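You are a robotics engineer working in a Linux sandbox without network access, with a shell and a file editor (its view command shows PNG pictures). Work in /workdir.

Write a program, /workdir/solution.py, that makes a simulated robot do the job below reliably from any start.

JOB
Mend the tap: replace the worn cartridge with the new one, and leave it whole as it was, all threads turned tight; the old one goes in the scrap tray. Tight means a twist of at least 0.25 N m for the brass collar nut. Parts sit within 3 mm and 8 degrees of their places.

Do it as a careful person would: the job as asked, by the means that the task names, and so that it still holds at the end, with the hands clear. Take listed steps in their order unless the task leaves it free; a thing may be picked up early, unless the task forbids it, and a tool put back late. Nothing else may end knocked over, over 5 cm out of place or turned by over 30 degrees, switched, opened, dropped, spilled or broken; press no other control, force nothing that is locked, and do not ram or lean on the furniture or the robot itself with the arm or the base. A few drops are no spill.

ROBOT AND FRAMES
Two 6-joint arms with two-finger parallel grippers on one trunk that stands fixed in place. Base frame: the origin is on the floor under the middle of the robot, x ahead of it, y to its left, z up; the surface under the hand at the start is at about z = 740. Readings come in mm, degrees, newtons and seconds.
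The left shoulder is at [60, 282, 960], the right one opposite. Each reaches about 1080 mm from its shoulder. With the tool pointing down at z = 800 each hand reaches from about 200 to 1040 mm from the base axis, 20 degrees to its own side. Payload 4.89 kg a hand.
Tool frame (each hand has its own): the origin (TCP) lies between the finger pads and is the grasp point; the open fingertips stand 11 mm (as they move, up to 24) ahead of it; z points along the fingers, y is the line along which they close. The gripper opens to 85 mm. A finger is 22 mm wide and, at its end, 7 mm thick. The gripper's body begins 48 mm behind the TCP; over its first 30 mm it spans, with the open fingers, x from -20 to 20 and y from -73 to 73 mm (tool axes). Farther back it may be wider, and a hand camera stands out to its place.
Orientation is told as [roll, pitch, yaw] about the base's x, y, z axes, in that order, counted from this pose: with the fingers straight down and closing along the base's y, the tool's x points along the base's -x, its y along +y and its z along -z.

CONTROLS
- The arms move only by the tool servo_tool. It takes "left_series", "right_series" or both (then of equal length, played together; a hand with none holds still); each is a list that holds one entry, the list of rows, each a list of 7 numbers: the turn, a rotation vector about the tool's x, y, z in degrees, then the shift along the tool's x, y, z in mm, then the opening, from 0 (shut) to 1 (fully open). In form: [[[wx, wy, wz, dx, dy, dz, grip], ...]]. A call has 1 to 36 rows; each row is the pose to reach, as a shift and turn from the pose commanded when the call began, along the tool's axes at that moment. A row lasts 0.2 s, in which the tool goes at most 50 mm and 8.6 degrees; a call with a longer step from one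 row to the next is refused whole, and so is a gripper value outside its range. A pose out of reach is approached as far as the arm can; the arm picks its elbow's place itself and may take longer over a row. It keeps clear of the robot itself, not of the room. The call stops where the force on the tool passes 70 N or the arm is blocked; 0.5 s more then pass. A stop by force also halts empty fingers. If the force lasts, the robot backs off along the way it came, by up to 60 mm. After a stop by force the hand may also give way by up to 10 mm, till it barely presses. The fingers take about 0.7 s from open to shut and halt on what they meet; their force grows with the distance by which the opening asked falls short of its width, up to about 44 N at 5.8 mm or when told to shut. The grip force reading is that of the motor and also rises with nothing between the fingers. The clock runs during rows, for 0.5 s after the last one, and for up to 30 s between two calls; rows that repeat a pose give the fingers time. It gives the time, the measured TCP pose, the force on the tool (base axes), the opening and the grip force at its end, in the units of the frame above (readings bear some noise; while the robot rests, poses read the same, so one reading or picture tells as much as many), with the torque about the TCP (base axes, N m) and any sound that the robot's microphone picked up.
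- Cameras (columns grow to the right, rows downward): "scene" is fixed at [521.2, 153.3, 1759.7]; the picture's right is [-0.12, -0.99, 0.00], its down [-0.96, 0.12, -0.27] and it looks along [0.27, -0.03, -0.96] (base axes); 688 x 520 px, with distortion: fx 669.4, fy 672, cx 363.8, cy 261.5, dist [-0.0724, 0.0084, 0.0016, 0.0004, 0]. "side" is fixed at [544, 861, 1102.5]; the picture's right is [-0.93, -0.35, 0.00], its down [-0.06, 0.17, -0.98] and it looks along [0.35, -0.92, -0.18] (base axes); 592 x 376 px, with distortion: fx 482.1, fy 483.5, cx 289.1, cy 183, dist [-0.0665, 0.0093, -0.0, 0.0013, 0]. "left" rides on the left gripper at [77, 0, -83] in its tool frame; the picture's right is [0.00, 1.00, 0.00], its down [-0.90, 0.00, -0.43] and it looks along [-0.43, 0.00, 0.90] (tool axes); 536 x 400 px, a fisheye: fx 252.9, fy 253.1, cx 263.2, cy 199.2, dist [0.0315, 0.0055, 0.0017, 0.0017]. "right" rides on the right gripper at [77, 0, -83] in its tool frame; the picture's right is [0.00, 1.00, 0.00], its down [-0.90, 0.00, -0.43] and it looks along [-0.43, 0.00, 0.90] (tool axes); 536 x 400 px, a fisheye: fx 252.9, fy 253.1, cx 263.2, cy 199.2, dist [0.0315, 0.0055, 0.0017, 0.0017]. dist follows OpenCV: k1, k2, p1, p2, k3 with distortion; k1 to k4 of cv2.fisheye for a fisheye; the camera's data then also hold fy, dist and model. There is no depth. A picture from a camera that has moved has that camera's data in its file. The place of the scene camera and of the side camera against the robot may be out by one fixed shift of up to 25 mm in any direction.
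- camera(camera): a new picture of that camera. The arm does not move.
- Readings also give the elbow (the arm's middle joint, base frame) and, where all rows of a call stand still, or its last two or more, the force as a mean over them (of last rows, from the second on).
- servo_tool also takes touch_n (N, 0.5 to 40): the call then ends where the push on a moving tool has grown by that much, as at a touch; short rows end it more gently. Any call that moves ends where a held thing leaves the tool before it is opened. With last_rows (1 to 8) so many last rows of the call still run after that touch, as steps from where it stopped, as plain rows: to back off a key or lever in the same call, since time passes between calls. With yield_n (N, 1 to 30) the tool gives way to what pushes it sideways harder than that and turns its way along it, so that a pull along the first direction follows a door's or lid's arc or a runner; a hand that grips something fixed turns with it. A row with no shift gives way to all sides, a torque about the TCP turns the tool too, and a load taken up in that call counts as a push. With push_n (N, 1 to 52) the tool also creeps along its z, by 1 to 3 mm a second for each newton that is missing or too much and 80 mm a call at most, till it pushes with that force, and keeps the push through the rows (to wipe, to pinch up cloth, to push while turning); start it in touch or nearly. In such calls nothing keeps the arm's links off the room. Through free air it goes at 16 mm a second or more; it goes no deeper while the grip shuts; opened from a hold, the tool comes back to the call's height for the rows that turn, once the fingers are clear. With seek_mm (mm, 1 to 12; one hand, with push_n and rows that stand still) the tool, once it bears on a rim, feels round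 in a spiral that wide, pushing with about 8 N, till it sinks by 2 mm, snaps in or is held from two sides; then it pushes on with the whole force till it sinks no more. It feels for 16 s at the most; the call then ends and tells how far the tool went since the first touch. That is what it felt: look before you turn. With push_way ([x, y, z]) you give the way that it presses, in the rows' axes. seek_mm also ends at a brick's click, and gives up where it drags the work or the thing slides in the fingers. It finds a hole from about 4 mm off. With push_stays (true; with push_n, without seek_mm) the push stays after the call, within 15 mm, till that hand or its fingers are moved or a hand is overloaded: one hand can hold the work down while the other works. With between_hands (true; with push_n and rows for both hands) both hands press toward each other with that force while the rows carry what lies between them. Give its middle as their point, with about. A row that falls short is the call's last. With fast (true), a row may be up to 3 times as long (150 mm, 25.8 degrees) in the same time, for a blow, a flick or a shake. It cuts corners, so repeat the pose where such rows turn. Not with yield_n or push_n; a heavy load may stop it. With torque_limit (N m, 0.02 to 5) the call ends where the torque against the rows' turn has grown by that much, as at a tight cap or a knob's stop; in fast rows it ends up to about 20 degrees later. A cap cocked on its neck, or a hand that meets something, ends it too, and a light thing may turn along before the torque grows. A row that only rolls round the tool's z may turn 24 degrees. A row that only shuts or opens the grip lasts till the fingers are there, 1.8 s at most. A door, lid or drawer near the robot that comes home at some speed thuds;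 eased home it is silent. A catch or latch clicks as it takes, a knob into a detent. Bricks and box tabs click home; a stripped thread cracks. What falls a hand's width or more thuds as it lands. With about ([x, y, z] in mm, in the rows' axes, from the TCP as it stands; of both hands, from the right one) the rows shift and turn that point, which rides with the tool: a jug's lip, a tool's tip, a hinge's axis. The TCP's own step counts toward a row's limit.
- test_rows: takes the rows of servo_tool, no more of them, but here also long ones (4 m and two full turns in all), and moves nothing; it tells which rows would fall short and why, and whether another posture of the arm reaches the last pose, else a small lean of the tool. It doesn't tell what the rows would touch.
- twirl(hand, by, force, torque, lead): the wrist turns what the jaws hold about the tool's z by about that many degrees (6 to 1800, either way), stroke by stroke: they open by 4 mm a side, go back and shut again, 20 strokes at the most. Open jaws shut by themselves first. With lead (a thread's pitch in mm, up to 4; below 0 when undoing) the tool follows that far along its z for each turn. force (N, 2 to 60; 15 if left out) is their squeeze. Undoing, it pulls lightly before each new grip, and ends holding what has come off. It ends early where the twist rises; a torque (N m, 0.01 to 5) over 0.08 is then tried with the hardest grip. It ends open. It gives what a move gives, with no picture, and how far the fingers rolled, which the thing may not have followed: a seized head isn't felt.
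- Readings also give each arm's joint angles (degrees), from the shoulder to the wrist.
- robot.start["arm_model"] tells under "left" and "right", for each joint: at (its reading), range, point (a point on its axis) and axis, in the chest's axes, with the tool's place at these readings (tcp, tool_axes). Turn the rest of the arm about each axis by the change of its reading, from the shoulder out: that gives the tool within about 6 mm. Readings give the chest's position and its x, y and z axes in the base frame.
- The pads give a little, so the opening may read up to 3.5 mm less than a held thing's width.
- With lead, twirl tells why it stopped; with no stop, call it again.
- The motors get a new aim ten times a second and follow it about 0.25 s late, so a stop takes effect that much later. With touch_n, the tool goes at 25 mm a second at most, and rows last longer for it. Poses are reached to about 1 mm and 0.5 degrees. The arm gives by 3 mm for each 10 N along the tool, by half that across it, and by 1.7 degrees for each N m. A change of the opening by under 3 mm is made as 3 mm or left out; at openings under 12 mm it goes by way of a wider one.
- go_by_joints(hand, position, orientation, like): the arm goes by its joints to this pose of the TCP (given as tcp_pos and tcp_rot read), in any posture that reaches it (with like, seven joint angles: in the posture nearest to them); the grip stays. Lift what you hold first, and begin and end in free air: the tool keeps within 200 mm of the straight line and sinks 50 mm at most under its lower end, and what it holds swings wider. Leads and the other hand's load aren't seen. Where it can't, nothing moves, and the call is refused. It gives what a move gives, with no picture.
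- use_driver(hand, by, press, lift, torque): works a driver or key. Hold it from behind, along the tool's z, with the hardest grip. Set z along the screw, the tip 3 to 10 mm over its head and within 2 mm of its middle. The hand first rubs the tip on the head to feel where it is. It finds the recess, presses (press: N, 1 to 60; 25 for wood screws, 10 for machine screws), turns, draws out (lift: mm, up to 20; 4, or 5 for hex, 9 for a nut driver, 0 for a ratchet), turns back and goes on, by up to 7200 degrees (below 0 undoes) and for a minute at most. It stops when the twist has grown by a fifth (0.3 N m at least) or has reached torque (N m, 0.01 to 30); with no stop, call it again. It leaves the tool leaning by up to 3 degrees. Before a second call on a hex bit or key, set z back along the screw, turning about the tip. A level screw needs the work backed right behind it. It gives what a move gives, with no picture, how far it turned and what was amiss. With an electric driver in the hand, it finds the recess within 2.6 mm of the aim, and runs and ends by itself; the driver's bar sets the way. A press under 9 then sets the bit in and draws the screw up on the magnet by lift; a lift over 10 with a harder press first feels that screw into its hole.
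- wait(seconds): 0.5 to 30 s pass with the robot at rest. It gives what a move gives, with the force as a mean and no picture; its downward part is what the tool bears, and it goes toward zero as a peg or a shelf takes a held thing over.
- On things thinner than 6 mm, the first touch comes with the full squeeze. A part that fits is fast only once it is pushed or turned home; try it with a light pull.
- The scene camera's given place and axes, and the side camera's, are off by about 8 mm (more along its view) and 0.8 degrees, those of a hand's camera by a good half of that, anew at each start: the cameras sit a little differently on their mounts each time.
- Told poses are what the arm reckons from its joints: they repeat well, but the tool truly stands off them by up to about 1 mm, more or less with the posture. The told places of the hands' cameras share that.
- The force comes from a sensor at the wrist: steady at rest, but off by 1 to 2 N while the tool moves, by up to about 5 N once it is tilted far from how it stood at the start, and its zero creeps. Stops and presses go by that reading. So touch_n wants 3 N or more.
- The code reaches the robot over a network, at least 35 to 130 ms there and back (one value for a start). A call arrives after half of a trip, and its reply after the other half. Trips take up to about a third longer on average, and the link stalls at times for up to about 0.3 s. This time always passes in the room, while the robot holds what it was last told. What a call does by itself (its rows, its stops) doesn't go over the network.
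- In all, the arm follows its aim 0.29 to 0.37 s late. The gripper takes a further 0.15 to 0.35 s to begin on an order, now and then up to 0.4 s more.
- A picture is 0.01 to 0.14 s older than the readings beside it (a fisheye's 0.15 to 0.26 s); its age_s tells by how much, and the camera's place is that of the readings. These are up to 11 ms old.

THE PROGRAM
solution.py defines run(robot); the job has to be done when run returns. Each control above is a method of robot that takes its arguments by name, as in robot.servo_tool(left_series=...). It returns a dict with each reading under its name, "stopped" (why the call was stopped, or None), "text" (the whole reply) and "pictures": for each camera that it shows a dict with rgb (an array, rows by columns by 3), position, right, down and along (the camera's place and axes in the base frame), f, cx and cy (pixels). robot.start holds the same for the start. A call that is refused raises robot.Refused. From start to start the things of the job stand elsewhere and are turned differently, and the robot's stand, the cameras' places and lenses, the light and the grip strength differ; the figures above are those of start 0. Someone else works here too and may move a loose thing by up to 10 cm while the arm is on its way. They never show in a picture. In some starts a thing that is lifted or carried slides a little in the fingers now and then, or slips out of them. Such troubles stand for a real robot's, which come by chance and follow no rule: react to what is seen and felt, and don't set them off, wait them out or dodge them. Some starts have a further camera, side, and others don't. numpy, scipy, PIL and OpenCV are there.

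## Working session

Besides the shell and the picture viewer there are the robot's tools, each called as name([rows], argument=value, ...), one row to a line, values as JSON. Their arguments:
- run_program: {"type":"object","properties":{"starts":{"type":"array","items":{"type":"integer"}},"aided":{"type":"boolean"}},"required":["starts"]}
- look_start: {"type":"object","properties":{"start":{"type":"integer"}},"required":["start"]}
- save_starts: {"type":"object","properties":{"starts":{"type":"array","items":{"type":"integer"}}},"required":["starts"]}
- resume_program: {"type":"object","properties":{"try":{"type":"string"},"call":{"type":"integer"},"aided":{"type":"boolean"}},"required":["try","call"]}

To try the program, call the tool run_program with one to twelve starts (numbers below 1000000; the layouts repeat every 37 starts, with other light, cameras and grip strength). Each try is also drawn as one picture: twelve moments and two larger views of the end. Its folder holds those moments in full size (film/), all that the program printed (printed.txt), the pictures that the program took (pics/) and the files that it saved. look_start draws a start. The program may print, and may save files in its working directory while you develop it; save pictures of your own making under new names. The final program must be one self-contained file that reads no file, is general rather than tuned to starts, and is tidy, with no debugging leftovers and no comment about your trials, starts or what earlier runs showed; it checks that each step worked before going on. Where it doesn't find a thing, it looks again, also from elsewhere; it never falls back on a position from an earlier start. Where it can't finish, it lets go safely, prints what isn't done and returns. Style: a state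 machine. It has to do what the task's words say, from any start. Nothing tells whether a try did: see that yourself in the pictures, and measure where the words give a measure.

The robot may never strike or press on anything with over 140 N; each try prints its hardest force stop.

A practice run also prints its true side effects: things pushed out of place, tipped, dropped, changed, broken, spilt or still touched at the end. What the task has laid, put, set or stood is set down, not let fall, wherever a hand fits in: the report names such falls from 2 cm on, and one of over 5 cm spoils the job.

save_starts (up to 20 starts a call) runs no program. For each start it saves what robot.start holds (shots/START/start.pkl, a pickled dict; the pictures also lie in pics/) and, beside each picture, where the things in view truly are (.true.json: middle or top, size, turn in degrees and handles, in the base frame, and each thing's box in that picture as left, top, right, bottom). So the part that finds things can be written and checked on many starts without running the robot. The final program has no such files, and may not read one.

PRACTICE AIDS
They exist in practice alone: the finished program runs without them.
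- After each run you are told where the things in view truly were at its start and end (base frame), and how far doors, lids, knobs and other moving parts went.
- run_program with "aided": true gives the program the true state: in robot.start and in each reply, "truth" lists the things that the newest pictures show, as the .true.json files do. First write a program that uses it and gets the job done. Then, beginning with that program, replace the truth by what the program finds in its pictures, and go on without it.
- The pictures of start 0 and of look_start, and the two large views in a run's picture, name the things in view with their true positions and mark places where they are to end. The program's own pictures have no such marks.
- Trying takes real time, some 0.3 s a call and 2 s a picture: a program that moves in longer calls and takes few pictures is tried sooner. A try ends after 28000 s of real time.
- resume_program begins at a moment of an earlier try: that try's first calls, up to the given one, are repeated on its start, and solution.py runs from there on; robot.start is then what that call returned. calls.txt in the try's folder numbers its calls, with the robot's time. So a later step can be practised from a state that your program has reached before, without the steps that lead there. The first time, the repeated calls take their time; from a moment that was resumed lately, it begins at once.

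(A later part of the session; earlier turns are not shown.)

View /workdir/tmp/a.png

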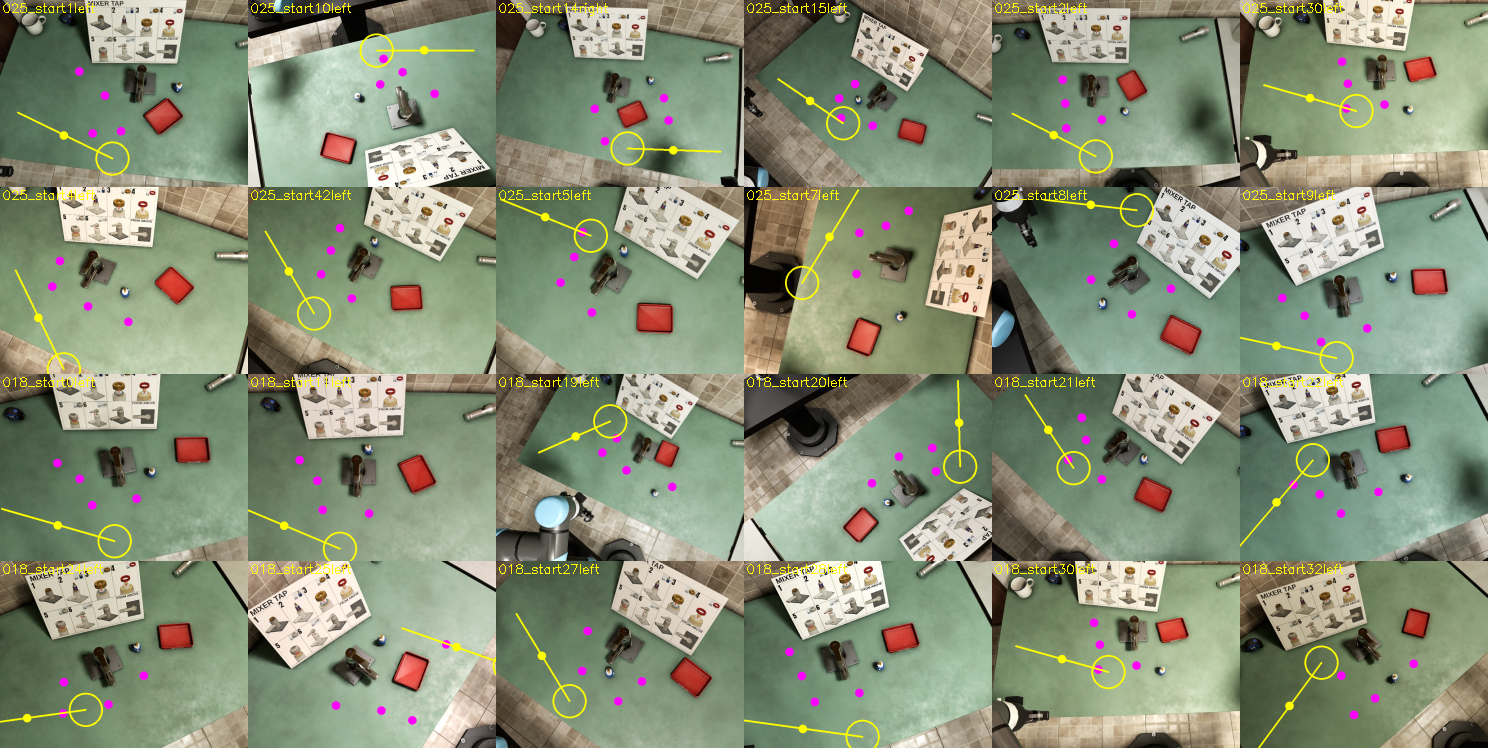

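```bash
cd /workdir && ls && wc -l src/*.py solution.py && cat build.sh && cat exp16.py
```

```text
build.sh
ed.py
exp1.py
exp10.py
exp11.py
exp12.py
exp13.py
exp14.py
exp15.py
exp16.py
exp2.py
exp3.py
exp4.py
exp5.py
exp6.py
exp7.py
exp8.py
exp9.py
lg
lib0.py
lib1.py
ln
mont.py
pics
runs
shots
solution.py
src
start0
tmp
    61 src/00_head.py
   307 src/10_vision.py
   199 src/20_arm.py
   120 src/25_parts.py
   664 src/30_job.py
    73 src/90_dev.py
  1463 solution.py
  2887 total
#!/bin/bash
cd /workdir
if [ "$1" = final ]; then cat src/[0-3]*.py > solution.py; else cat src/[0-3]*.py src/90_dev.py $1 > solution.py; fi
python3 -c "import ast;ast.parse(open('solution.py').read())"; wc -l solution.py
def run(robot):
    job=_DEV['job']=Repair(_Proxy(robot)); job.survey(); job.gauge(); arm=job.arm
    def tell(w): tr=_true(job.part); L('EXP',job.part.name.split()[0],w,tr and ('tilt',tr[3],'foot',tr[1]),'lie',job.part.lie in job.part.lies and job.part.lies.index(job.part.lie),_DEV['n'])
    def right(part):
        for _ in range(5):
            job.laid_for_swing=Sighting(xy,yaw); job.taken_spots.clear()
            st=job.find(); tell('found '+st.name)
            if part.lie is part.upright: return
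            if st is State.STAND_UP: job.stand_up()
            else:
                job.pick_up()
                if part.place is Place.HAND: job.lay_down()
    for part in job.parts:
      try:
        job.part=part; job.goal=Place.TAP; job.choices=1
        if part is job.worn: continue
        if part is job.new:
            job.find(); job.pick_up()
        else: job.take_off()
        part.lie=part.lies[1]; xy,yaw=job.swing_spot(); part.lie=part.upright
        up=part.upright
        if part in (job.lever,job.new): yaw+=180
        pose=job.unwound(part.grip_pose(xy,yaw)); job.carry(pose); job.set_down(pose); part.xy,part.yaw=xy,yaw
        def knock(swing,width,shift=0,turn=0):
            part.xy=part.xy+shift*heading(part.yaw); part.yaw+=turn
            part.lie=Lie(up.look,up.height,width,up.hold,swing=swing); job.stand_up(); part.lie=up
        if part is job.lever:
            knock(Swing((19,60),(-68,68)),27,-38,180); right(part)
        elif part is job.new:
            knock(Swing((18,17.5),(-48,40)),35); right(part)
        else:
            r=up.width/2
            if part is not job.dome: knock(Swing((12,r),(-50,40)),up.width); right(part)
            if part is not job.ring:
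                part.yaw=yaw; knock(Swing((16,r),(-68,60)) if part is job.dome else part.lies[1].swing,up.width); right(part)
        job.pick_up(); job.goal=Place.BENCH; job.lay_down()
      except (Dropped,Blocked,Stuck) as e:
        tell('EXC '+repr(e)); job.arm.open_to(80); part.place=Place.BENCH; part.xy=job.arm.pose[:2]; part.lie=part.upright
    job.arm.park()
```

```bash
cd /workdir && cat src/00_head.py src/20_arm.py
```

```text
"""Mend a mixer tap: strip it, swap its cartridge and build it up again.

Lengths are in mm, angles in degrees, forces in N.  The frame of a thing stands on
its foot with z up; its spout, handle or lug points along -x.  A hand of the same
yaw thus closes across that feature and has its camera on that side.
"""
import itertools
import math
from dataclasses import dataclass
from enum import Enum, auto

import cv2
import numpy as np
from scipy.optimize import least_squares
from scipy.spatial.transform import Rotation

BENCH_Z = 740.0
TRAVEL_Z = BENCH_Z + 186    # a hand at this height clears the tap with all that it holds
CAMERA_ARM = 77.0           # how far a hand's camera stands out from the hand's axis
FINGERTIP = 23.6            # how far the nearly shut fingertips stand ahead of the hand's pose
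PINCH = 15.6                # how far the point of the pads that grips stands ahead of it
FULL_OPENING = 85.0
UP = np.array([0.0, 0.0, 1.0])


def rotation(axes, angles):
    return Rotation.from_euler(axes, angles, degrees=True).as_matrix()


def wrap(angle, period=360.0):
    return (angle + period / 2) % period - period / 2


def heading(yaw):
    return np.array([math.cos(math.radians(yaw)), math.sin(math.radians(yaw))])


def bearing(vector):
    return math.degrees(math.atan2(vector[1], vector[0]))


def at(xy, z):
    return np.array([xy[0], xy[1], z], float)


def turned(xy, yaw):
    return np.asarray(xy) @ rotation("z", yaw)[:2, :2].T


def length(vectors):
    return np.linalg.norm(vectors, axis=-1)


def lack(given, wanted):
    return np.maximum(wanted - given, 0)


def ramp(values, low, high):
    return np.clip((values - low) / (high - low), 0.0, 1.0)




# ---------------------------------------------------------------------------- moving

class Dropped(Exception):
    """The hand has lost what it held."""


class Blocked(Exception):
    """A move was stopped on its way."""


class Stuck(Exception):
    """The job cannot go on."""


def pose_at(xy, z, yaw=0.0, lean=0.0, roll=0.0):
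    """A pose with the fingers down; a lean above 0 lowers the camera's side."""
    return np.array([xy[0], xy[1], z, roll, -lean, yaw])


def tool_axes(pose):
    return rotation("xyz", pose[3:]) @ np.diag([-1.0, 1.0, -1.0])


def at_height(pose, z):
    return np.r_[pose[:2], z, pose[3:]]


def drawn_back(pose, distance):
    return np.r_[pose[:3] - distance * tool_axes(pose)[:, 2], pose[3:]]


def pinching(xy, height, yaw, lean, roll=0.0):
    """The pose in which the pads grip a point at that height over the bench."""
    return drawn_back(pose_at(xy, BENCH_Z + height, yaw, lean, roll), PINCH)


def steps(start, goal, step, turn=8.0):
    way = goal - start
    count = max(1, math.ceil(length(way[:3]) / step), math.ceil(length(way[3:]) / turn))
    return list(np.linspace(start, goal, count + 1)[1:])


def hand_points(opening):
    """Points on the fingers, body and camera of a hand, in its tool frame."""
    gap = opening / 2
    levels = [(22, 11, gap, gap + 7), (5, 11, gap, gap + 10), (-15, 14, gap, gap + 18),
              (-35, 18, gap, min(gap + 38, 73)), (-48, 20, 0, 70), (-72, 20, 0, 70), (-85, 38, 0, 45),
              (-130, 40, 0, 40)]
    points = [(x, side * y, z) for z, half, inner, outer in levels
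              for x in (-half, 0, half) for y in np.linspace(inner, outer, 4) for side in (-1, 1)]
    return np.array(points + [(x, y, -68) for x in (55, 77, 99) for y in (-22, 0, 22)])


class Arm:
    """One arm.  Poses are [x, y, z, roll, pitch, yaw]; aim is the one last commanded."""

    SPAN = 814.0            # from the shoulder to the first joint of the wrist, all but stretched
    OFFSET = 134.0          # of the wrist from the plane of the forearm
    WRIST = 100.0           # from that joint to the hand's axis
    HAND = 242.0            # from there to the hand's pose

    def __init__(self, robot, side):
        self.robot, self.side = robot, side
        self.mirror = 1 if side == "left" else -1
        self.pivot = np.add(robot.start["chest position"], robot.start["arm_model"][side]["point"][0])
        self.rest = self.pivot + [320, 60 * self.mirror, 120]
        self.trim = np.zeros(6)
        self.opening = FULL_OPENING
        self.held_width = None
        self.sounds = []
        self.read(robot.start)
        self.aim = self.pose

    def read(self, reply):
        self.joints = reply[f"{self.side}_joint angles"]
        self.width = reply[f"{self.side}_width"]
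        self.stopped = reply.get("stopped") or ""
        if reply.get("heard"):
            self.sounds.append(reply["heard"])
        self.pose = np.r_[reply[f"{self.side}_tcp_pos"], reply[f"{self.side}_tcp_rot"]]
        wound = (self.joints[6] - self.joints[0]) * self.mirror
        self.pose[5] = wound + wrap(self.pose[5] - wound)

    def azimuth(self, xy):
        return bearing(xy - self.pivot[:2])

    def wrist(self, pose):
        """The middles of the wrist's last two joints and of its first."""
        fingers = tool_axes(pose)[:, 2]
        last = pose[:3] - self.HAND * fingers
        offset = self.mirror * self.OFFSET / max(length(last[:2] - self.pivot[:2]), self.OFFSET)
        outward = heading(self.azimuth(last[:2]) + math.degrees(math.asin(offset)))
        cos, sin = heading(bearing([-fingers[2], fingers[:2] @ outward]))
        second = last - self.WRIST * at(cos * outward, sin)
        return np.array([last, second, second + at(turned(outward, 90), 0) * self.mirror * self.OFFSET])

    def spare_reach(self, pose):
        """By how much the stretched arm would reach beyond a pose."""
        span = self.wrist(pose)[2] - self.pivot
        return math.sqrt(self.SPAN ** 2 - span[2] ** 2) - length(span[:2])

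    def nearest(self, pose):
        return pose + np.r_[min(0.0, self.spare_reach(pose)) * heading(self.azimuth(pose[:2])), np.zeros(4)]

    def play(self, poses, **guard):
        axes = tool_axes(self.aim)
        rows = [np.r_[Rotation.from_matrix(axes.T @ tool_axes(pose)).as_rotvec(degrees=True),
                      (pose[:3] - self.aim[:3]) @ axes, self.opening / FULL_OPENING].tolist() for pose in poses]
        self.read(self.robot.servo_tool(**{f"{self.side}_series": [rows]}, **guard))
        way, short = poses[-1] - self.aim, poses[-1] - self.pose
        if not self.stopped and (length(short[:3]) > 20 or length(short[3:]) > 10):
            self.stopped = "fell short"
        if "row's line" in self.stopped and way.any():
            self.aim = self.aim + way * ((self.pose - self.aim) @ way) / (way @ way)
        elif self.stopped or "push_n" in guard:
            self.aim = self.pose
        else:
            self.aim = poses[-1]
        self.check_hold()

    def check_hold(self):
        if self.held_width and (self.width < self.held_width - 5 or "left the tool" in self.stopped):
            self.held_width, self.aim = None, self.pose
            raise Dropped

    def follow(self, poses, **guard):
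        """Go through the poses; tells whether nothing stopped the hand."""
        while poses:
            count = sum(length(pose[3:] - self.aim[3:]) < 170 for pose in poses[:36])
            self.play(poses[:count], **guard)
            if self.stopped:
                return False
            poses = poses[count:]
        return True

    def go(self, poses, **guard):
        if not self.follow(poses, **guard):
            raise Blocked

    def move(self, goal, step=40.0, turn=8.0, **guard):
        return self.follow(steps(self.aim, goal, step, turn), **guard)

    def rise(self, by, step=40.0, **guard):
        return self.move(at_height(self.aim, self.aim[2] + by), step, **guard)

    def feel_down(self, z, force=5.0, step=2.0):
        """Sink to z or until the hand bears on something with that force; gives the height reached."""
        self.move(at_height(self.aim, z), step, touch_n=force)
        return self.pose[2]

    def press(self, force, poses):
        """Push down with that force through the poses, then rise by more than the arm has given way."""
        self.play(poses, push_n=force, push_way=(-UP @ tool_axes(self.aim)).tolist())
        self.rise(0.7 * force, 8.0)
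        self.aim = self.pose

    def travel(self, goal):
        """Rise to the height of a pose, then go to it, or as near to it as the arm reaches."""
        if self.aim[2] < goal[2] - 1:
            self.go(steps(self.aim, self.nearest(at_height(self.aim, goal[2])), 40.0))
        self.go([self.nearest(pose) for pose in steps(self.aim, self.nearest(goal), 40.0)])

    def settle(self):
        """Command the aim outright, which rids it of the errors that relative moves gather."""
        self.read(self.robot.go_by_joints(hand=self.side, position=self.aim[:3].tolist(),
                                          orientation=wrap(self.aim[3:]).tolist(), like=list(self.joints)))
        self.aim = np.r_[self.aim[:5], self.pose[5] + wrap(self.aim[5] - self.pose[5])]
        self.check_hold()

    def park(self):
        self.travel(np.r_[self.rest, np.zeros(3)])

    def open_to(self, opening):
        self.opening, self.held_width = opening, None
        self.play([self.aim])

    def grip(self, width, tolerance=3.0):
        """Shut the fingers; tells whether they hold something of that width."""
        self.open_to(0.0)
        if abs(self.width - width) < tolerance:
            self.held_width = min(width, self.width)
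        return self.held_width is not None

    def twirl(self, **settings):
        self.held_width = None
        self.read(self.robot.twirl(hand=self.side, **settings))
        self.aim = self.pose
        self.opening = min(self.width, FULL_OPENING)

    def look(self):
        self.play([self.aim])
        return View(self.robot.camera(camera=self.side)["pictures"][self.side], self.trim)

    def look_down_at(self, xy, yaw=None, z=TRAVEL_Z):
        yaw = self.azimuth(xy) if yaw is None else yaw
        self.travel(pose_at(xy + CAMERA_ARM * heading(yaw), z, yaw))
        return self.look()
```

run_program(starts=[1,2,13,34,21], aided=true)

```text
start 1: the program crashed; ended at 87 s after 49 calls; force stops 3, the hardest at 558 N; side effects: none; picture: runs/028_start1/film.png
truly, at the start (base frame, mm): new cartridge middle [736.0, -120.0, 775.0], turned -109.0 degrees; chrome dome cover middle [777.0, 50.0, 844.0], turned -98.0 degrees; chrome tap lever middle [746.0, 55.0, 875.0], turned -98.0 degrees; scrap tray inside top [606.0, -44.0, 744.0], turned -55.0 degrees; scrap tray middle [606.0, -44.0, 751.0], turned -55.0 degrees
truly, at the end (base frame, mm): new cartridge middle [736.0, -120.0, 775.0], turned -109.0 degrees; chrome dome cover middle [777.0, 50.0, 844.0], turned -98.0 degrees; chrome tap lever middle [625.0, 205.0, 754.0], turned -38.0 degrees; worn cartridge middle [776.0, 51.0, 841.0], turned -98.0 degrees; scrap tray inside top [606.0, -44.0, 744.0], turned -55.0 degrees; scrap tray middle [606.0, -44.0, 751.0], turned -55.0 degrees; tap leaflet middle [979.0, 70.0, 873.0], turned -93.0 degrees
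Traceback (most recent call last):
  File "solution.py", line 1443, in run
    else: job.take_off()
          ~~~~~~~~~~~~^^
  File "solution.py", line 1409, in wrapped
    r = f(s, *a, **k)
  File "solution.py", line 833, in take_off
    foot_z = self.feel_foot()
  File "solution.py", line 1409, in wrapped
    r = f(s, *a, **k)
  File "solution.py", line 1191, in feel_foot
    arm.travel(pose_at(self.tap.xy, TRAVEL_Z + 10 * (part is self.new), self.tap.yaw))
    ~~~~~~~~~~^^^^^^^^^^^^^^^^^^^^^^^^^^^^^^^^^^^^^^^^^^^^^^^^^^^^^^^^^^^^^^^^^^^^^^^^
  File "solution.py", line 531, in travel
    self.go([self.nearest(pose) for pose in steps(self.aim, self.nearest(goal), 40.0)])
    ~~~~~~~^^^^^^^^^^^^^^^^^^^^^^^^^^^^^^^^^^^^^^^^^^^^^^^^^^^^^^^^^^^^^^^^^^^^^^^^^^^^
  File "solution.py", line 507, in go
    if not self.follow(poses, **guard):
           ~~~~~~~~~~~^^^^^^^^^^^^^^^^
  File "solution.py", line 500, in follow
    self.play(poses[:count], **guard)
    ~~~~~~~~~^^^^^^^^^^^^^^^^^^^^^^^^
  File "solution.py", line 479, in play
    self.read(self.robot.servo_tool(**{f"{self.side}_series": [rows]}, **guard))
              ~~~~~~~~~~~~~~~~~~~~~^^^^^^^^^^^^^^^^^^^^^^^^^^^^^^^^^^^^^^^^^^^^
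  File "solution.py", line 1373, in call
    o = getattr(s.r, name)(**kw); job = _DEV['job']
Refused: row 1 steps farther than a row can; nothing moved

start 2: the program crashed; ended at 222 s after 100 calls; force stops 0; side effects: none; picture: runs/028_start2/film.png
truly, at the start (base frame, mm): new cartridge middle [588.0, -63.0, 775.0], turned 8.0 degrees; chrome dome cover middle [756.0, 66.0, 844.0], turned -101.0 degrees; chrome tap lever middle [725.0, 72.0, 875.0], turned -101.0 degrees; scrap tray inside top [718.0, -126.0, 744.0], turned 17.0 degrees; scrap tray middle [718.0, -126.0, 751.0], turned 17.0 degrees
truly, at the end (base frame, mm): new cartridge middle [588.0, -63.0, 775.0], turned 8.0 degrees; red stop ring middle [756.0, 66.0, 849.0], turned -101.0 degrees; brass collar nut middle [756.0, 66.0, 837.0], turned -101.0 degrees; chrome dome cover middle [541.0, 331.0, 756.0], turned 145.0 degrees; chrome tap lever middle [540.0, 71.0, 754.0], turned -100.0 degrees; worn cartridge middle [754.0, 67.0, 841.0], turned -101.0 degrees; scrap tray inside top [718.0, -126.0, 744.0], turned 17.0 degrees
Traceback (most recent call last):
  File "solution.py", line 1459, in run
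    part.yaw=yaw; knock(Swing((16,r),(-68,60)) if part is job.dome else part.lies[1].swing,up.width); right(part)
                  ~~~~~^^^^^^^^^^^^^^^^^^^^^^^^^^^^^^^^^^^^^^^^^^^^^^^^^^^^^^^^^^^^^^^^^^^^^^^^^^^^^
  File "solution.py", line 1450, in knock
    part.lie=Lie(up.look,up.height,width,up.hold,swing=swing); job.stand_up(); part.lie=up
                                                               ~~~~~~~~~~~~^^
  File "solution.py", line 1409, in wrapped
    r = f(s, *a, **k)
  File "solution.py", line 916, in stand_up
    arm.settle()
    ~~~~~~~~~~^^
  File "solution.py", line 535, in settle
    self.read(self.robot.go_by_joints(hand=self.side, position=self.aim[:3].tolist(),
              ~~~~~~~~~~~~~~~~~~~~~~~^^^^^^^^^^^^^^^^^^^^^^^^^^^^^^^^^^^^^^^^^^^^^^^^
  File "solution.py", line 1373, in call
    o = getattr(s.r, name)(**kw); job = _DEV['job']
Refused: it found no way there; nothing moved

start 13: the program ran to its end; ended at 737 s after 328 calls; force stops 0; side effects: none; picture: runs/028_start13/film.png
truly, at the start (base frame, mm): new cartridge middle [737.0, 114.0, 775.0], turned 66.0 degrees; chrome dome cover middle [723.0, 278.0, 844.0], turned -85.0 degrees; chrome tap lever middle [692.0, 276.0, 875.0], turned -85.0 degrees; scrap tray inside top [652.0, -77.0, 744.0], turned -57.0 degrees; scrap tray middle [652.0, -77.0, 751.0], turned -57.0 degrees
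truly, at the end (base frame, mm): new cartridge middle [542.0, 408.0, 775.0], turned -85.0 degrees; red stop ring middle [809.0, 443.0, 744.0], turned 96.0 degrees; brass collar nut middle [548.0, 594.0, 748.0], turned -48.0 degrees; chrome dome cover middle [663.0, 453.0, 756.0], turned -86.0 degrees; chrome tap lever middle [517.0, 216.0, 754.0], turned -85.0 degrees; worn cartridge middle [722.0, 278.0, 841.0], turned -85.0 degrees; scrap tray inside top [652.0, -77.0, 744.0], turned -57.0 degrees

start 34: the program crashed; ended at 232 s after 104 calls; force stops 0; side effects: none; picture: runs/028_start34/film.png
truly, at the start (base frame, mm): new cartridge middle [766.0, -232.0, 775.0], turned 123.0 degrees; chrome dome cover middle [748.0, -73.0, 844.0], turned -102.0 degrees; chrome tap lever middle [717.0, -67.0, 875.0], turned -102.0 degrees; scrap tray inside top [642.0, -359.0, 744.0], turned -73.0 degrees; scrap tray middle [642.0, -359.0, 751.0], turned -73.0 degrees
truly, at the end (base frame, mm): new cartridge middle [766.0, -232.0, 775.0], turned 123.0 degrees; red stop ring middle [748.0, -73.0, 849.0], turned -102.0 degrees; brass collar nut middle [748.0, -73.0, 837.0], turned -102.0 degrees; chrome dome cover middle [524.0, 131.0, 756.0], turned 75.0 degrees; chrome tap lever middle [542.0, -126.0, 754.0], turned -104.0 degrees; worn cartridge middle [747.0, -73.0, 841.0], turned -102.0 degrees; scrap tray inside top [642.0, -359.0, 744.0], turned -73.0 degrees
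Traceback (most recent call last):
  File "solution.py", line 1459, in run
    part.yaw=yaw; knock(Swing((16,r),(-68,60)) if part is job.dome else part.lies[1].swing,up.width); right(part)
                  ~~~~~^^^^^^^^^^^^^^^^^^^^^^^^^^^^^^^^^^^^^^^^^^^^^^^^^^^^^^^^^^^^^^^^^^^^^^^^^^^^^
  File "solution.py", line 1450, in knock
    part.lie=Lie(up.look,up.height,width,up.hold,swing=swing); job.stand_up(); part.lie=up
                                                               ~~~~~~~~~~~~^^
  File "solution.py", line 1409, in wrapped
    r = f(s, *a, **k)
  File "solution.py", line 916, in stand_up
    arm.settle()
    ~~~~~~~~~~^^
  File "solution.py", line 535, in settle
    self.read(self.robot.go_by_joints(hand=self.side, position=self.aim[:3].tolist(),
              ~~~~~~~~~~~~~~~~~~~~~~~^^^^^^^^^^^^^^^^^^^^^^^^^^^^^^^^^^^^^^^^^^^^^^^^
  File "solution.py", line 1373, in call
    o = getattr(s.r, name)(**kw); job = _DEV['job']
Refused: it found no way there; nothing moved

start 21: the program ran to its end; ended at 932 s after 402 calls; force stops 0; side effects: none; picture: runs/028_start21/film.png
truly, at the start (base frame, mm): new cartridge middle [816.0, -49.0, 775.0], turned -12.0 degrees; chrome dome cover middle [820.0, 68.0, 844.0], turned -98.0 degrees; chrome tap lever middle [788.0, 72.0, 875.0], turned -98.0 degrees; scrap tray inside top [700.0, -164.0, 744.0], turned 96.0 degrees; scrap tray middle [700.0, -164.0, 751.0], turned 96.0 degrees
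truly, at the end (base frame, mm): new cartridge middle [543.0, -22.0, 775.0], turned -100.0 degrees; red stop ring middle [640.0, 198.0, 744.0], turned 50.0 degrees; brass collar nut middle [539.0, 301.0, 748.0], turned 88.0 degrees; chrome dome cover middle [595.0, 209.0, 756.0], turned 173.0 degrees; chrome tap lever middle [552.0, 244.0, 754.0], turned -44.0 degrees; worn cartridge middle [818.0, 68.0, 841.0], turned -98.0 degrees; scrap tray inside top [700.0, -164.0, 744.0], turned 96.0 degrees
```

```bash
cd /workdir && cat src/10_vision.py src/25_parts.py
```

```text
# ---------------------------------------------------------------------------- seeing

def colour_classes(image):
    """How much each pixel is of each colour (0 to 1), judged against the green bench."""
    red, green, blue = cv2.split(image)
    on_bench = (green > 1.02 * np.maximum(red, blue)) & (green > 30)
    bench = np.median(image[on_bench] if on_bench.any() else image.reshape(-1, 3), axis=0)
    red, green, blue = cv2.split((image / np.maximum(bench, 1) + 0.05).astype(np.float32))
    redness, blueness = np.log(red / green), np.log(blue / green)
    classes = {
        "red": ramp(redness, 0.6, 1.1) * ramp(redness + blueness, 0.3, 0.7),
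        "pink": ramp(redness, 0.3, 0.55) * ramp(redness + blueness, 0.3, 0.5),
        "blue": ramp(blueness, 0.2, 0.45) * ramp(blueness - redness, 0.1, 0.4),
        "brass": ramp(-blueness, 0.15, 0.45) * ramp(redness, 0.15, 0.3) * ramp(-redness, -1.3, -1.0),
    }
    not_green = np.maximum(ramp(redness, 0.08, 0.2), ramp(image[..., 0], 235, 250))
    classes["warm"] = not_green * (1 - classes["red"])
    classes["white"] = classes["warm"] * ramp(green, 0.6, 1.1)
    classes["grey"] = classes["warm"] * (1 - classes["brass"])
    classes["brown"] = classes["warm"] * ramp(redness - blueness, 0.25, 0.5)
    classes["bench"] = (1 - not_green) * (1 - classes["blue"]) * ramp(green, 0.08, 0.2)
    tint = np.log((red + 0.4) / (blue + 0.4))
    tint -= cv2.GaussianBlur(tint, (0, 0), 6)
    classes["red dot"] = ramp(tint, 0.04, 0.18) * ramp(redness, 0.3, 0.5)
    classes["blue dot"] = ramp(-tint, 0.04, 0.18) * ramp(blueness - redness, -0.1, 0.1)
    classes["plain"] = 1 - ramp(abs(tint), 0.08, 0.2)
    classes.update({f"not {colour}": 1 - classes[colour] for colour in ("red", "pink", "blue", "warm")})
    return classes


class View:
    """A picture and its camera; trim corrects the camera's told place (mm) and axes (degrees)."""

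    def __init__(self, picture, trim=np.zeros(6)):
        self.picture = picture
        self.image = cv2.GaussianBlur(np.asarray(picture["rgb"], np.float32), (0, 0), 0.7)
        self.classes = colour_classes(self.image)
        self.set_trim(trim)

    def set_trim(self, trim):
        told = np.column_stack([self.picture[axis] for axis in ("right", "down", "along")])
        self.position = np.asarray(self.picture["position"]) + told @ trim[:3]
        self.axes = told @ Rotation.from_rotvec(trim[3:], degrees=True).as_matrix()

    def project(self, points):
        """The pixels (column, row) of points of the base frame."""
        lens = self.picture
        local = (points - self.position) @ self.axes
        depth = np.maximum(local[..., 2], 1e-3)
        x, y = local[..., 0] / depth, local[..., 1] / depth
        radius = np.hypot(x, y) + 1e-9
        k = list(lens.get("dist", ())) + [0.0] * 5
        if lens.get("model") == "fisheye":
            angle = np.arctan(radius)
            scale = angle * np.polyval([k[3], k[2], k[1], k[0], 1], angle ** 2) / radius
            x, y = x * scale, y * scale
        else:
            r2 = np.minimum(radius ** 2, 2.0)
            scale = np.polyval([k[4], k[1], k[0], 1], r2)
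            x, y = (x * scale + 2 * k[2] * x * y + k[3] * (r2 + 2 * x * x),
                    y * scale + 2 * k[3] * x * y + k[2] * (r2 + 2 * y * y))
        return np.stack([lens["cx"] + lens["f"] * x, lens["cy"] + lens.get("fy", lens["f"]) * y], -1)

    def colour_at(self, colour, points):
        return sample(self.classes[colour], self.project(points))


def sample(image, pixels):
    """The image's values at a two-dimensional array of pixels; 0 outside of it."""
    return cv2.remap(image, pixels.astype(np.float32), None, cv2.INTER_LINEAR)


def grid(centre, reach, step, z=0.0):
    """Points of a level square about centre."""
    ticks = step * np.arange(-round(reach / step), round(reach / step) + 1)
    x, y = np.meshgrid(centre[0] + ticks, centre[1] + ticks)
    return np.dstack([x, y, np.full(x.shape, z)])


def disc(inner, outer, x0=0.0, y0=0.0):
    return lambda x, y: (np.hypot(x - x0, y - y0) >= inner) & (np.hypot(x - x0, y - y0) <= outer)


def strip(start, end, half_width, y0=0.0, slope=0.0):
    return lambda x, y: (x >= start) & (x <= end) & (abs(y - y0 - slope * x) <= half_width)


def border(half_x, half_y, width):
    return lambda x, y: abs(np.maximum(abs(x) - half_x, abs(y) - half_y) - width / 2) <= width / 2


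@dataclass
class Look:
    """What a thing looks like: level patches (height, shape, colour) within a radius."""
    radius: float
    period: float           # the turn after which it looks the same; 0 if it is round
    patches: list
    gain: float = 1.0       # makes up for patches that never agree fully


@dataclass
class Sighting:
    xy: np.ndarray
    yaw: float = 0.0
    score: float = 0.0


TAP_LOOK = Look(125, 360, [
    (6, strip(-52, 52, 67), "warm"), (62, strip(-117, -65, 10), "warm"), (145, strip(-80, 15, 9), "warm"),
    (0, strip(60, 72, 75), "bench"), (0, strip(-72, -60, 75), "bench"),
    (0, strip(-60, 60, 6, 81), "bench"), (0, strip(-60, 60, 6, -81), "bench")])
LEAFLET_LOOK = Look(245, 360, [
    (0, strip(3, 25, 200), "warm"), (0, strip(-20, -3, 200), "bench"),
    (0, strip(0, 20, 10, 228), "not warm"), (0, strip(0, 20, 10, -228), "not warm")])
TRAY_LOOK = Look(115, 180, [
    (22, strip(-68, 68, 53), "pink"), (22, border(65, 50, 6), "red"), (22, border(76, 61, 10), "not red")])
LEVER_LOOK = Look(22, 360, [
    (23, disc(0, 2, 4, 4), "red dot"), (23, disc(0, 2, 4, -4), "blue dot"), (23, disc(4, 6, 4, 4), "plain"),
    (23, disc(4, 6, 4, -4), "plain"), (23, disc(11, 19), "plain")])
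LEVER_FLIPPED_LOOK = Look(66, 360, [
    (24, disc(0, 22, -38), "outline"), (24, disc(0, 6, -38), "outline"), (24, disc(8, 20, -38), "grey"),
    (7, strip(-18, 47, 11.5), "outline"), (7, strip(-10, 44, 8), "grey")])
LEVER_SIDE_LOOKS = {side: Look(63, 360, [
    (34, strip(-55, -22, 11.5, 5 * side), "outline"), (40, strip(-51, -25, 9, 5 * side), "grey"),
    (34, strip(-56, -52, 10, 5 * side), "outline"), (30, strip(-24, -20, 5, 11 * side), "outline"),
    (30, strip(-17, 40, 3.3, slope=-side / 13), "outline"), (30, strip(-15, 38, 2, slope=-side / 13), "grey")],
    gain=2.4) for side in (-1, 1)}
DOME_LOOK = Look(33, 0, [(28, disc(15, 24), "grey"), (19, disc(0, 27), "outline"), (31, disc(0, 14), "outline")])
DOME_FLIPPED_LOOK = Look(33, 0, [
    (32, disc(20, 24), "not warm"), (32, disc(0, 26.5), "outline"), (1, disc(0, 14), "outline"),
    (2, disc(15, 19), "grey")], gain=1.5)
DOME_EDGE_LOOK = Look(42, 180, [
    (27, strip(-16, 16, 25), "outline"), (48, strip(-12, 12, 14), "grey"),
    (9, strip(22, 28, 20), "not warm"), (9, strip(-28, -22, 20), "not warm"),
    (9, strip(-12, 12, 3, 36), "not warm"), (9, strip(-12, 12, 3, -36), "not warm")])
RING_LOOK = Look(24, 0, [(7, disc(13, 17), "red"), (7, disc(0, 17.3), "outline"), (7, disc(0, 13), "outline")])
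RING_EDGE_LOOK = Look(28, 180, [
    (28, strip(-3, 3, 15), "red"), (17, strip(8, 14, 17), "not pink"), (17, strip(-14, -8, 17), "not pink"),
    (9, disc(0, 3, 0, 23), "not pink"), (9, disc(0, 3, 0, -23), "not pink"), (22, strip(-4, 4, 17), "outline")])
NUT_LOOK = Look(30, 0, [
    (17, disc(14, 24), "brass"), (17, disc(0, 24.2), "outline"), (17, disc(0, 13.3), "outline"),
    (17, disc(0, 20.5), "no outline")])
NUT_FLIPPED_LOOK = Look(30, 0, [
    (12, disc(14, 24), "brass"), (17, disc(0, 24.2), "outline"), (2, disc(0, 13.3), "outline"),
    (17, disc(0, 20.5), "outline")])
NUT_EDGE_LOOK = Look(32, 180, [(40, strip(-7, 7, 20), "brass"), (30, strip(-8.5, 8.5, 24), "outline")])
NEW_LOOK = Look(34, 0, [
    (32, disc(13, 18), "blue"), (51, disc(0, 12), "white"), (68, disc(0, 4), "warm"), (25, disc(26, 32), "not blue")])
NEW_LYING_LOOK = Look(56, 360, [
    (28, strip(-13, 13, 14), "blue"), (26, strip(20, 31, 10), "grey"), (22, strip(35, 50, 3), "warm")])
WORN_LOOK = Look(24, 0, [
    (40, disc(0, 16), "brown"), (51, disc(6, 11), "grey"), (68, disc(0, 4), "brass"), (34, disc(0, 17.5), "outline")])
WORN_LYING_LOOK = Look(56, 360, [
    (28, strip(-13, 13, 14), "brown"), (20, strip(-18, 18, 17.5), "outline"), (20, strip(18, 33, 12.5), "outline"),
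    (22, strip(20, 50, 3), "warm")])


def edge_field(image):
    """The edges of an image as two maps: strength times cosine and sine of twice their direction."""
    down, right = np.gradient(np.atleast_3d(image), axis=(0, 1))
    return np.array([(right ** 2 - down ** 2).sum(axis=2), (2 * right * down).sum(axis=2)], np.float32)


def evidence(view, kind, points):
    """Maps of what a patch of that kind looks for, over a level grid of points."""
    if "outline" not in kind:
        return [view.colour_at(kind, points)]
    field = edge_field(np.log(sample(view.image, view.project(points)) + 25))
    return field / (np.hypot(*field) + 0.004)


def agreement(maps, mask, kind):
    """How well a patch agrees with the maps at each place; about 1 where it fits."""
    kernels = edge_field(cv2.GaussianBlur(mask, (0, 0), 0.7)) if "outline" in kind else mask[None]
    kernels = kernels / np.linalg.norm(kernels, axis=0).sum()
    share = np.clip(sum(cv2.filter2D(layer, -1, kernel) for layer, kernel in zip(maps, kernels)), 0, 1)
    return {"outline": share / 0.7, "no outline": 1 - share}.get(kind, share)


def match(view, look, centre, reach, step, foot_z, yaws=None, shun=()):
    """The best place of a look within reach of centre, away from the obstacles to shun."""
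    places = grid(centre, reach + look.radius, step)
    maps = [evidence(view, kind, places + UP * (foot_z + height)) for height, _, kind in look.patches]
    allowed = np.abs(places[..., :2] - centre).max(axis=-1) <= reach
    for obstacle in shun:
        allowed &= obstacle.beside(places[..., :2]) > 8
    if yaws is None:
        yaws = np.arange(0, look.period or 1, 7.5)
    best = Sighting(np.array(centre, float))
    for yaw in yaws:
        local = grid((0, 0), look.radius, step) @ rotation("z", yaw)
        score = look.gain * allowed.astype(np.float32)
        for layers, (_, shape, kind) in zip(maps, look.patches):
            score *= agreement(layers, shape(local[..., 0], local[..., 1]).astype(np.float32), kind)
        peak = np.unravel_index(score.argmax(), score.shape)
        if np.cbrt(score[peak]) > best.score:
            best = Sighting(places[peak][:2], wrap(yaw), float(np.cbrt(score[peak])))
    return best


def spot(view, look, centre, reach, foot_z, shun=()):
    """Match a look roughly over the whole area, then finely at the best place."""
    rough = match(view, look, centre, reach, max(1.0, look.radius / 35), foot_z, shun=shun)
    return match(view, look, rough.xy, 4, 1.0, foot_z, rough.yaw + np.arange(-6, 7, 1.5) if look.period else None)


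def arc(radius, z, start=0.0, end=360.0, x0=0.0, y0=0.0):
    """An edge: rows of a point and a second point just beside it, about 1 mm apart."""
    count = max(12, round(radius * math.radians(end - start)))
    angles = np.radians(np.linspace(start, end, count, endpoint=False))[:, None] + [0.0, 0.01]
    return np.dstack([x0 + radius * np.cos(angles), y0 + radius * np.sin(angles), np.full(angles.shape, z)])


def line(start, end, spacing=1.0):
    start, end = np.array(start, float), np.array(end, float)
    shares = np.linspace(0, 1, round(length(end - start) / spacing))[:, None] + [0.0, 0.001]
    return start + shares[..., None] * (end - start)


def outline(half_x, half_y, z, spacing):
    x, y = 0.8 * half_x, 0.8 * half_y
    return np.vstack([line((side * half_x, -y, z), (side * half_x, y, z), spacing) for side in (-1, 1)]
                     + [line((-x, side * half_y, z), (x, side * half_y, z), spacing) for side in (-1, 1)])


def edge_normals(view, edges):
    pixels = view.project(edges)
    tangents = pixels[:, 1] - pixels[:, 0]
    return pixels[:, 0], tangents[:, ::-1] * [1, -1] / length(tangents)[:, None]


def contrast(view, pixels, normals):
    return length(sample(view.image, pixels + 0.6 * normals) - sample(view.image, pixels - 0.6 * normals))


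def trace(view, placed, start, spread, reaches=(4.0, 2.5, 1.5)):
    """Fit the edges placed(values) to the picture, from start +- spread.

    Gives the values and the share of the edges that the picture bears out.
    """
    start = values = np.array(start, float)
    for reach in reaches:
        pixels, normals = edge_normals(view, placed(values))
        steps = np.arange(-reach, reach + 0.01, 0.1)
        strength = contrast(view, pixels[:, None] + steps[:, None] * normals[:, None], normals[:, None])
        best = (strength * (1 - 0.3 * (steps / reach) ** 2)).argmax(axis=1)
        found = pixels + steps[best, None] * normals
        weights = ramp(strength[np.arange(len(best)), best], 3, 15) * (abs(steps[best]) < reach - 0.15)

        def misses(trial):
            return ((view.project(placed(trial)[:, 0]) - found) * normals).sum(axis=1)

        values = least_squares(lambda trial: np.r_[weights * misses(trial), 0.5 * (trial - start) / spread],
                               values, loss="cauchy", f_scale=reach / 3).x
    return values, float(np.mean((weights > 0.3) & (abs(misses(values)) < 0.8)))


def trace_upright(view, edges, guess, foot_z, turn=20.0):
    """Sharpen the sighting of a thing that stands upright at a known height."""
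    def placed(values):
        return edges @ rotation("z", values[2]).T + at(values[:2], foot_z)

    values, share = trace(view, placed, [*guess.xy, guess.yaw], np.array([3.0, 3.0, turn]))
    return Sighting(values[:2], values[2], share)


def lug_sighting(view, xy):
    """The yaw of the upright new cartridge, from its light lug; the score is 1 if nothing else is like it."""
    yaws = np.arange(360)
    rim = np.array([[at(xy - radius * heading(yaw), BENCH_Z + 36) for radius in (17.5, 18.5, 19.5)] for yaw in yaws])
    lightness = np.log(sample(view.image, view.project(rim))[..., 0].mean(axis=1) + 25)

    def sector(start, end):
        return np.mean([np.roll(lightness, -shift) for shift in range(start, end + 1)], axis=0)

    peaks = (sector(-5, 5) + sector(-9, 9)) / 2 - np.maximum(sector(-26, -14), sector(14, 26))
    yaw = float(peaks.argmax())
    rival = peaks[abs(wrap(yaws - yaw)) > 25].max()
    return Sighting(xy, wrap(yaw), 1 - max(rival, 0.03) / max(peaks.max(), 0.03))


def fit_trim(marks):
    """The camera trim under which the marks, one fixed point as each view placed it, agree.

    Gives the trim, the point and the worst miss in pixels.
    """
    pixels = [view.project(mark) for view, mark in marks.items()]
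    middle = np.mean(list(marks.values()), axis=0)

    def misses(values):
        for view in marks:
            view.set_trim(values[:6])
        seen = [view.project(at(values[6:], middle[2])) for view in marks]
        return np.r_[np.ravel(np.subtract(seen, pixels)) / 0.3, values[:3] / 4.0, values[3:6] / 0.4]

    values = least_squares(misses, np.r_[np.zeros(6), middle[:2]]).x
    worst = 0.3 * abs(misses(values)[:-6]).max()
    return values[:6], values[6:], worst


PLATE_EDGES = outline(55, 70, 6, 2.0)
DOT_EDGES = np.vstack([arc(2, 23, x0=4, y0=side) for side in (-4, 4)])
DOME_EDGES = np.vstack([arc(14, 31.5), arc(27, 19)])
RING_EDGES = np.vstack([arc(13, 8), arc(17.5, 8)])
NUT_EDGES = np.vstack([arc(13.3, 17), arc(24.2, 17)])
CARTRIDGE_EDGES = np.vstack([arc(17.5, 36), arc(12.5, 51)])



# ---------------------------------------------------------------------------- the parts

class Place(Enum):
    TAP = "on the tap"
    BENCH = "on the bench"
    TRAY = "in the scrap tray"
    HAND = "in the hand"


ANY_WAY = tuple(range(-180, 180, 10))
ACROSS = (0, 180)


@dataclass
class Swing:
    """A turn in the hand that stands a fallen part up, or tips it so far that it settles on its foot."""
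    heights: tuple          # of the point gripped: as the part lies, and after a quarter turn
    leans: tuple            # of the hand, from and to
    roll: float = 0.0       # of the hand at the end


@dataclass(eq=False)
class Lie:
    """A way in which a part rests on the bench.  On its side, a round part has its top towards +x."""
    look: Look
    height: float
    width: float            # where it is gripped
    hold: float             # height of the upright hand that grips it
    twists: tuple = ANY_WAY  # yaws of the hand, less its own, at which it can be gripped
    swing: Swing = None
    spine: tuple = (0, 0)   # from and to which x it stretches, less its radius


@dataclass(eq=False)
class Part:
    name: str
    lies: list              # the upright one first
    edges: np.ndarray
    seat: float             # height of its foot over the bench when it sits on the tap
    radius: float
    feeler: float           # opening at which the fingertips bear on its top
    entry: float            # if it catches higher than this over its seat, it has missed
    push_fit: bool = False
    snaps: bool = False
    place: Place = Place.TAP
    home_z: float = None    # the height of its foot as felt before it came off
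    xy: np.ndarray = None
    yaw: float = 0.0
    twist: float = 0.0      # the yaw, less its own, and the lean of the hand that holds it
    lean: float = 0.0
    true: bool = False      # whether it is held well enough known to be fitted

    def __post_init__(self):
        self.upright = self.lie = self.lies[0]

    @property
    def extent(self):
        return self.radius + max(map(abs, self.lie.spine))

    def spine(self):
        return self.xy + np.linspace(*self.lie.spine, 7)[:, None] * heading(self.yaw)

    def top_points(self):
        """Where fingertips can be set on it, the best places first."""
        beside = [self.xy + 0.4 * self.radius * heading(yaw) for yaw in range(0, 360, 60)]
        return list(self.spine()[[0, 6, 3]]) if any(self.lie.spine) else [self.xy] + beside

    def grip_pose(self, xy, yaw):
        """The pose of the hand that holds it, were it resting on the bench there."""
        height = self.lie.hold - PINCH + 9 * abs(heading(self.lean)[1])
        return pinching(xy, height, yaw + self.twist, self.lean)


def tap_parts():
    """Lever, dome cover, stop ring, collar nut, worn cartridge and new cartridge."""
    lever = [Lie(LEVER_LOOK, 23, 44, 25, (0, -20, 20, 160, 180, 200), spine=(-65, 0)),
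             Lie(LEVER_FLIPPED_LOOK, 25, 27, 24.5, ACROSS, Swing((13, 60), (-65, 68)), (-38, 27))]
    lever += [Lie(look, 44, 10, 30, ACROSS, Swing((18, 19), (0, 0), -50 * side), (-38, 27))
              for side, look in LEVER_SIDE_LOOKS.items()]
    dome = [Lie(DOME_LOOK, 31, 54, 24),
            Lie(DOME_FLIPPED_LOOK, 32, 54, 30, ANY_WAY, Swing((22, 27), (-71, 60))),
            Lie(DOME_EDGE_LOOK, 54, 54, 38, ACROSS, Swing((27, 16), (-40, 40)))]
    ring = [Lie(RING_LOOK, 8, 33.6, 24.5),
            Lie(RING_EDGE_LOOK, 34, 33.6, 30, ACROSS, Swing((17, 4), (-25, 25)))]
    nut = [Lie(NUT_LOOK, 17, 48.4, 24),
           Lie(NUT_FLIPPED_LOOK, 17, 48.4, 24, ANY_WAY, Swing((13, 24), (-65, 58))),
           Lie(NUT_EDGE_LOOK, 48, 48.4, 36, ACROSS, Swing((24, 9), (-35, 35)))]
    worn = [Lie(WORN_LOOK, 70, 25, 62.5), Lie(WORN_LYING_LOOK, 38, 36, 28, ACROSS, spine=(0, 34))]
    new = [Lie(NEW_LOOK, 70, 25, 62.5),
           Lie(NEW_LYING_LOOK, 38, 36, 28, ACROSS, Swing((17.5, 18), (-48, 40)), (0, 34))]
    return [
        Part("lever", lever, DOT_EDGES, seat=121, radius=22, feeler=20, entry=10.5, push_fit=True, snaps=True),
        Part("dome cover", dome, DOME_EDGES, seat=88, radius=27, feeler=28, entry=12, push_fit=True, snaps=True),
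        Part("stop ring", ring, RING_EDGES, seat=105, radius=17, feeler=28, entry=8),
        Part("collar nut", nut, NUT_EDGES, seat=88, radius=24, feeler=34, entry=13),
        Part("worn cartridge", worn, CARTRIDGE_EDGES, seat=66, radius=20, feeler=0, entry=30, push_fit=True),
        Part("new cartridge", new, CARTRIDGE_EDGES, seat=66, radius=20, feeler=0, entry=30, push_fit=True,
             place=Place.BENCH),
    ]


@dataclass
class Obstacle:
    """All within a radius of a level line, between two heights over the bench."""
    start: np.ndarray
    end: np.ndarray
    radius: float
    top: float
    bottom: float = -math.inf

    def beside(self, xy):
        way = self.end - self.start
        share = np.clip((xy - self.start) @ way / max(way @ way, 1e-9), 0, 1)
        return length(xy - self.start - share[..., None] * way) - self.radius

    def distance(self, points):
        heights = points[:, 2] - BENCH_Z
        return np.max([self.beside(points[:, :2]), heights - self.top, self.bottom - heights], axis=0).min()
```

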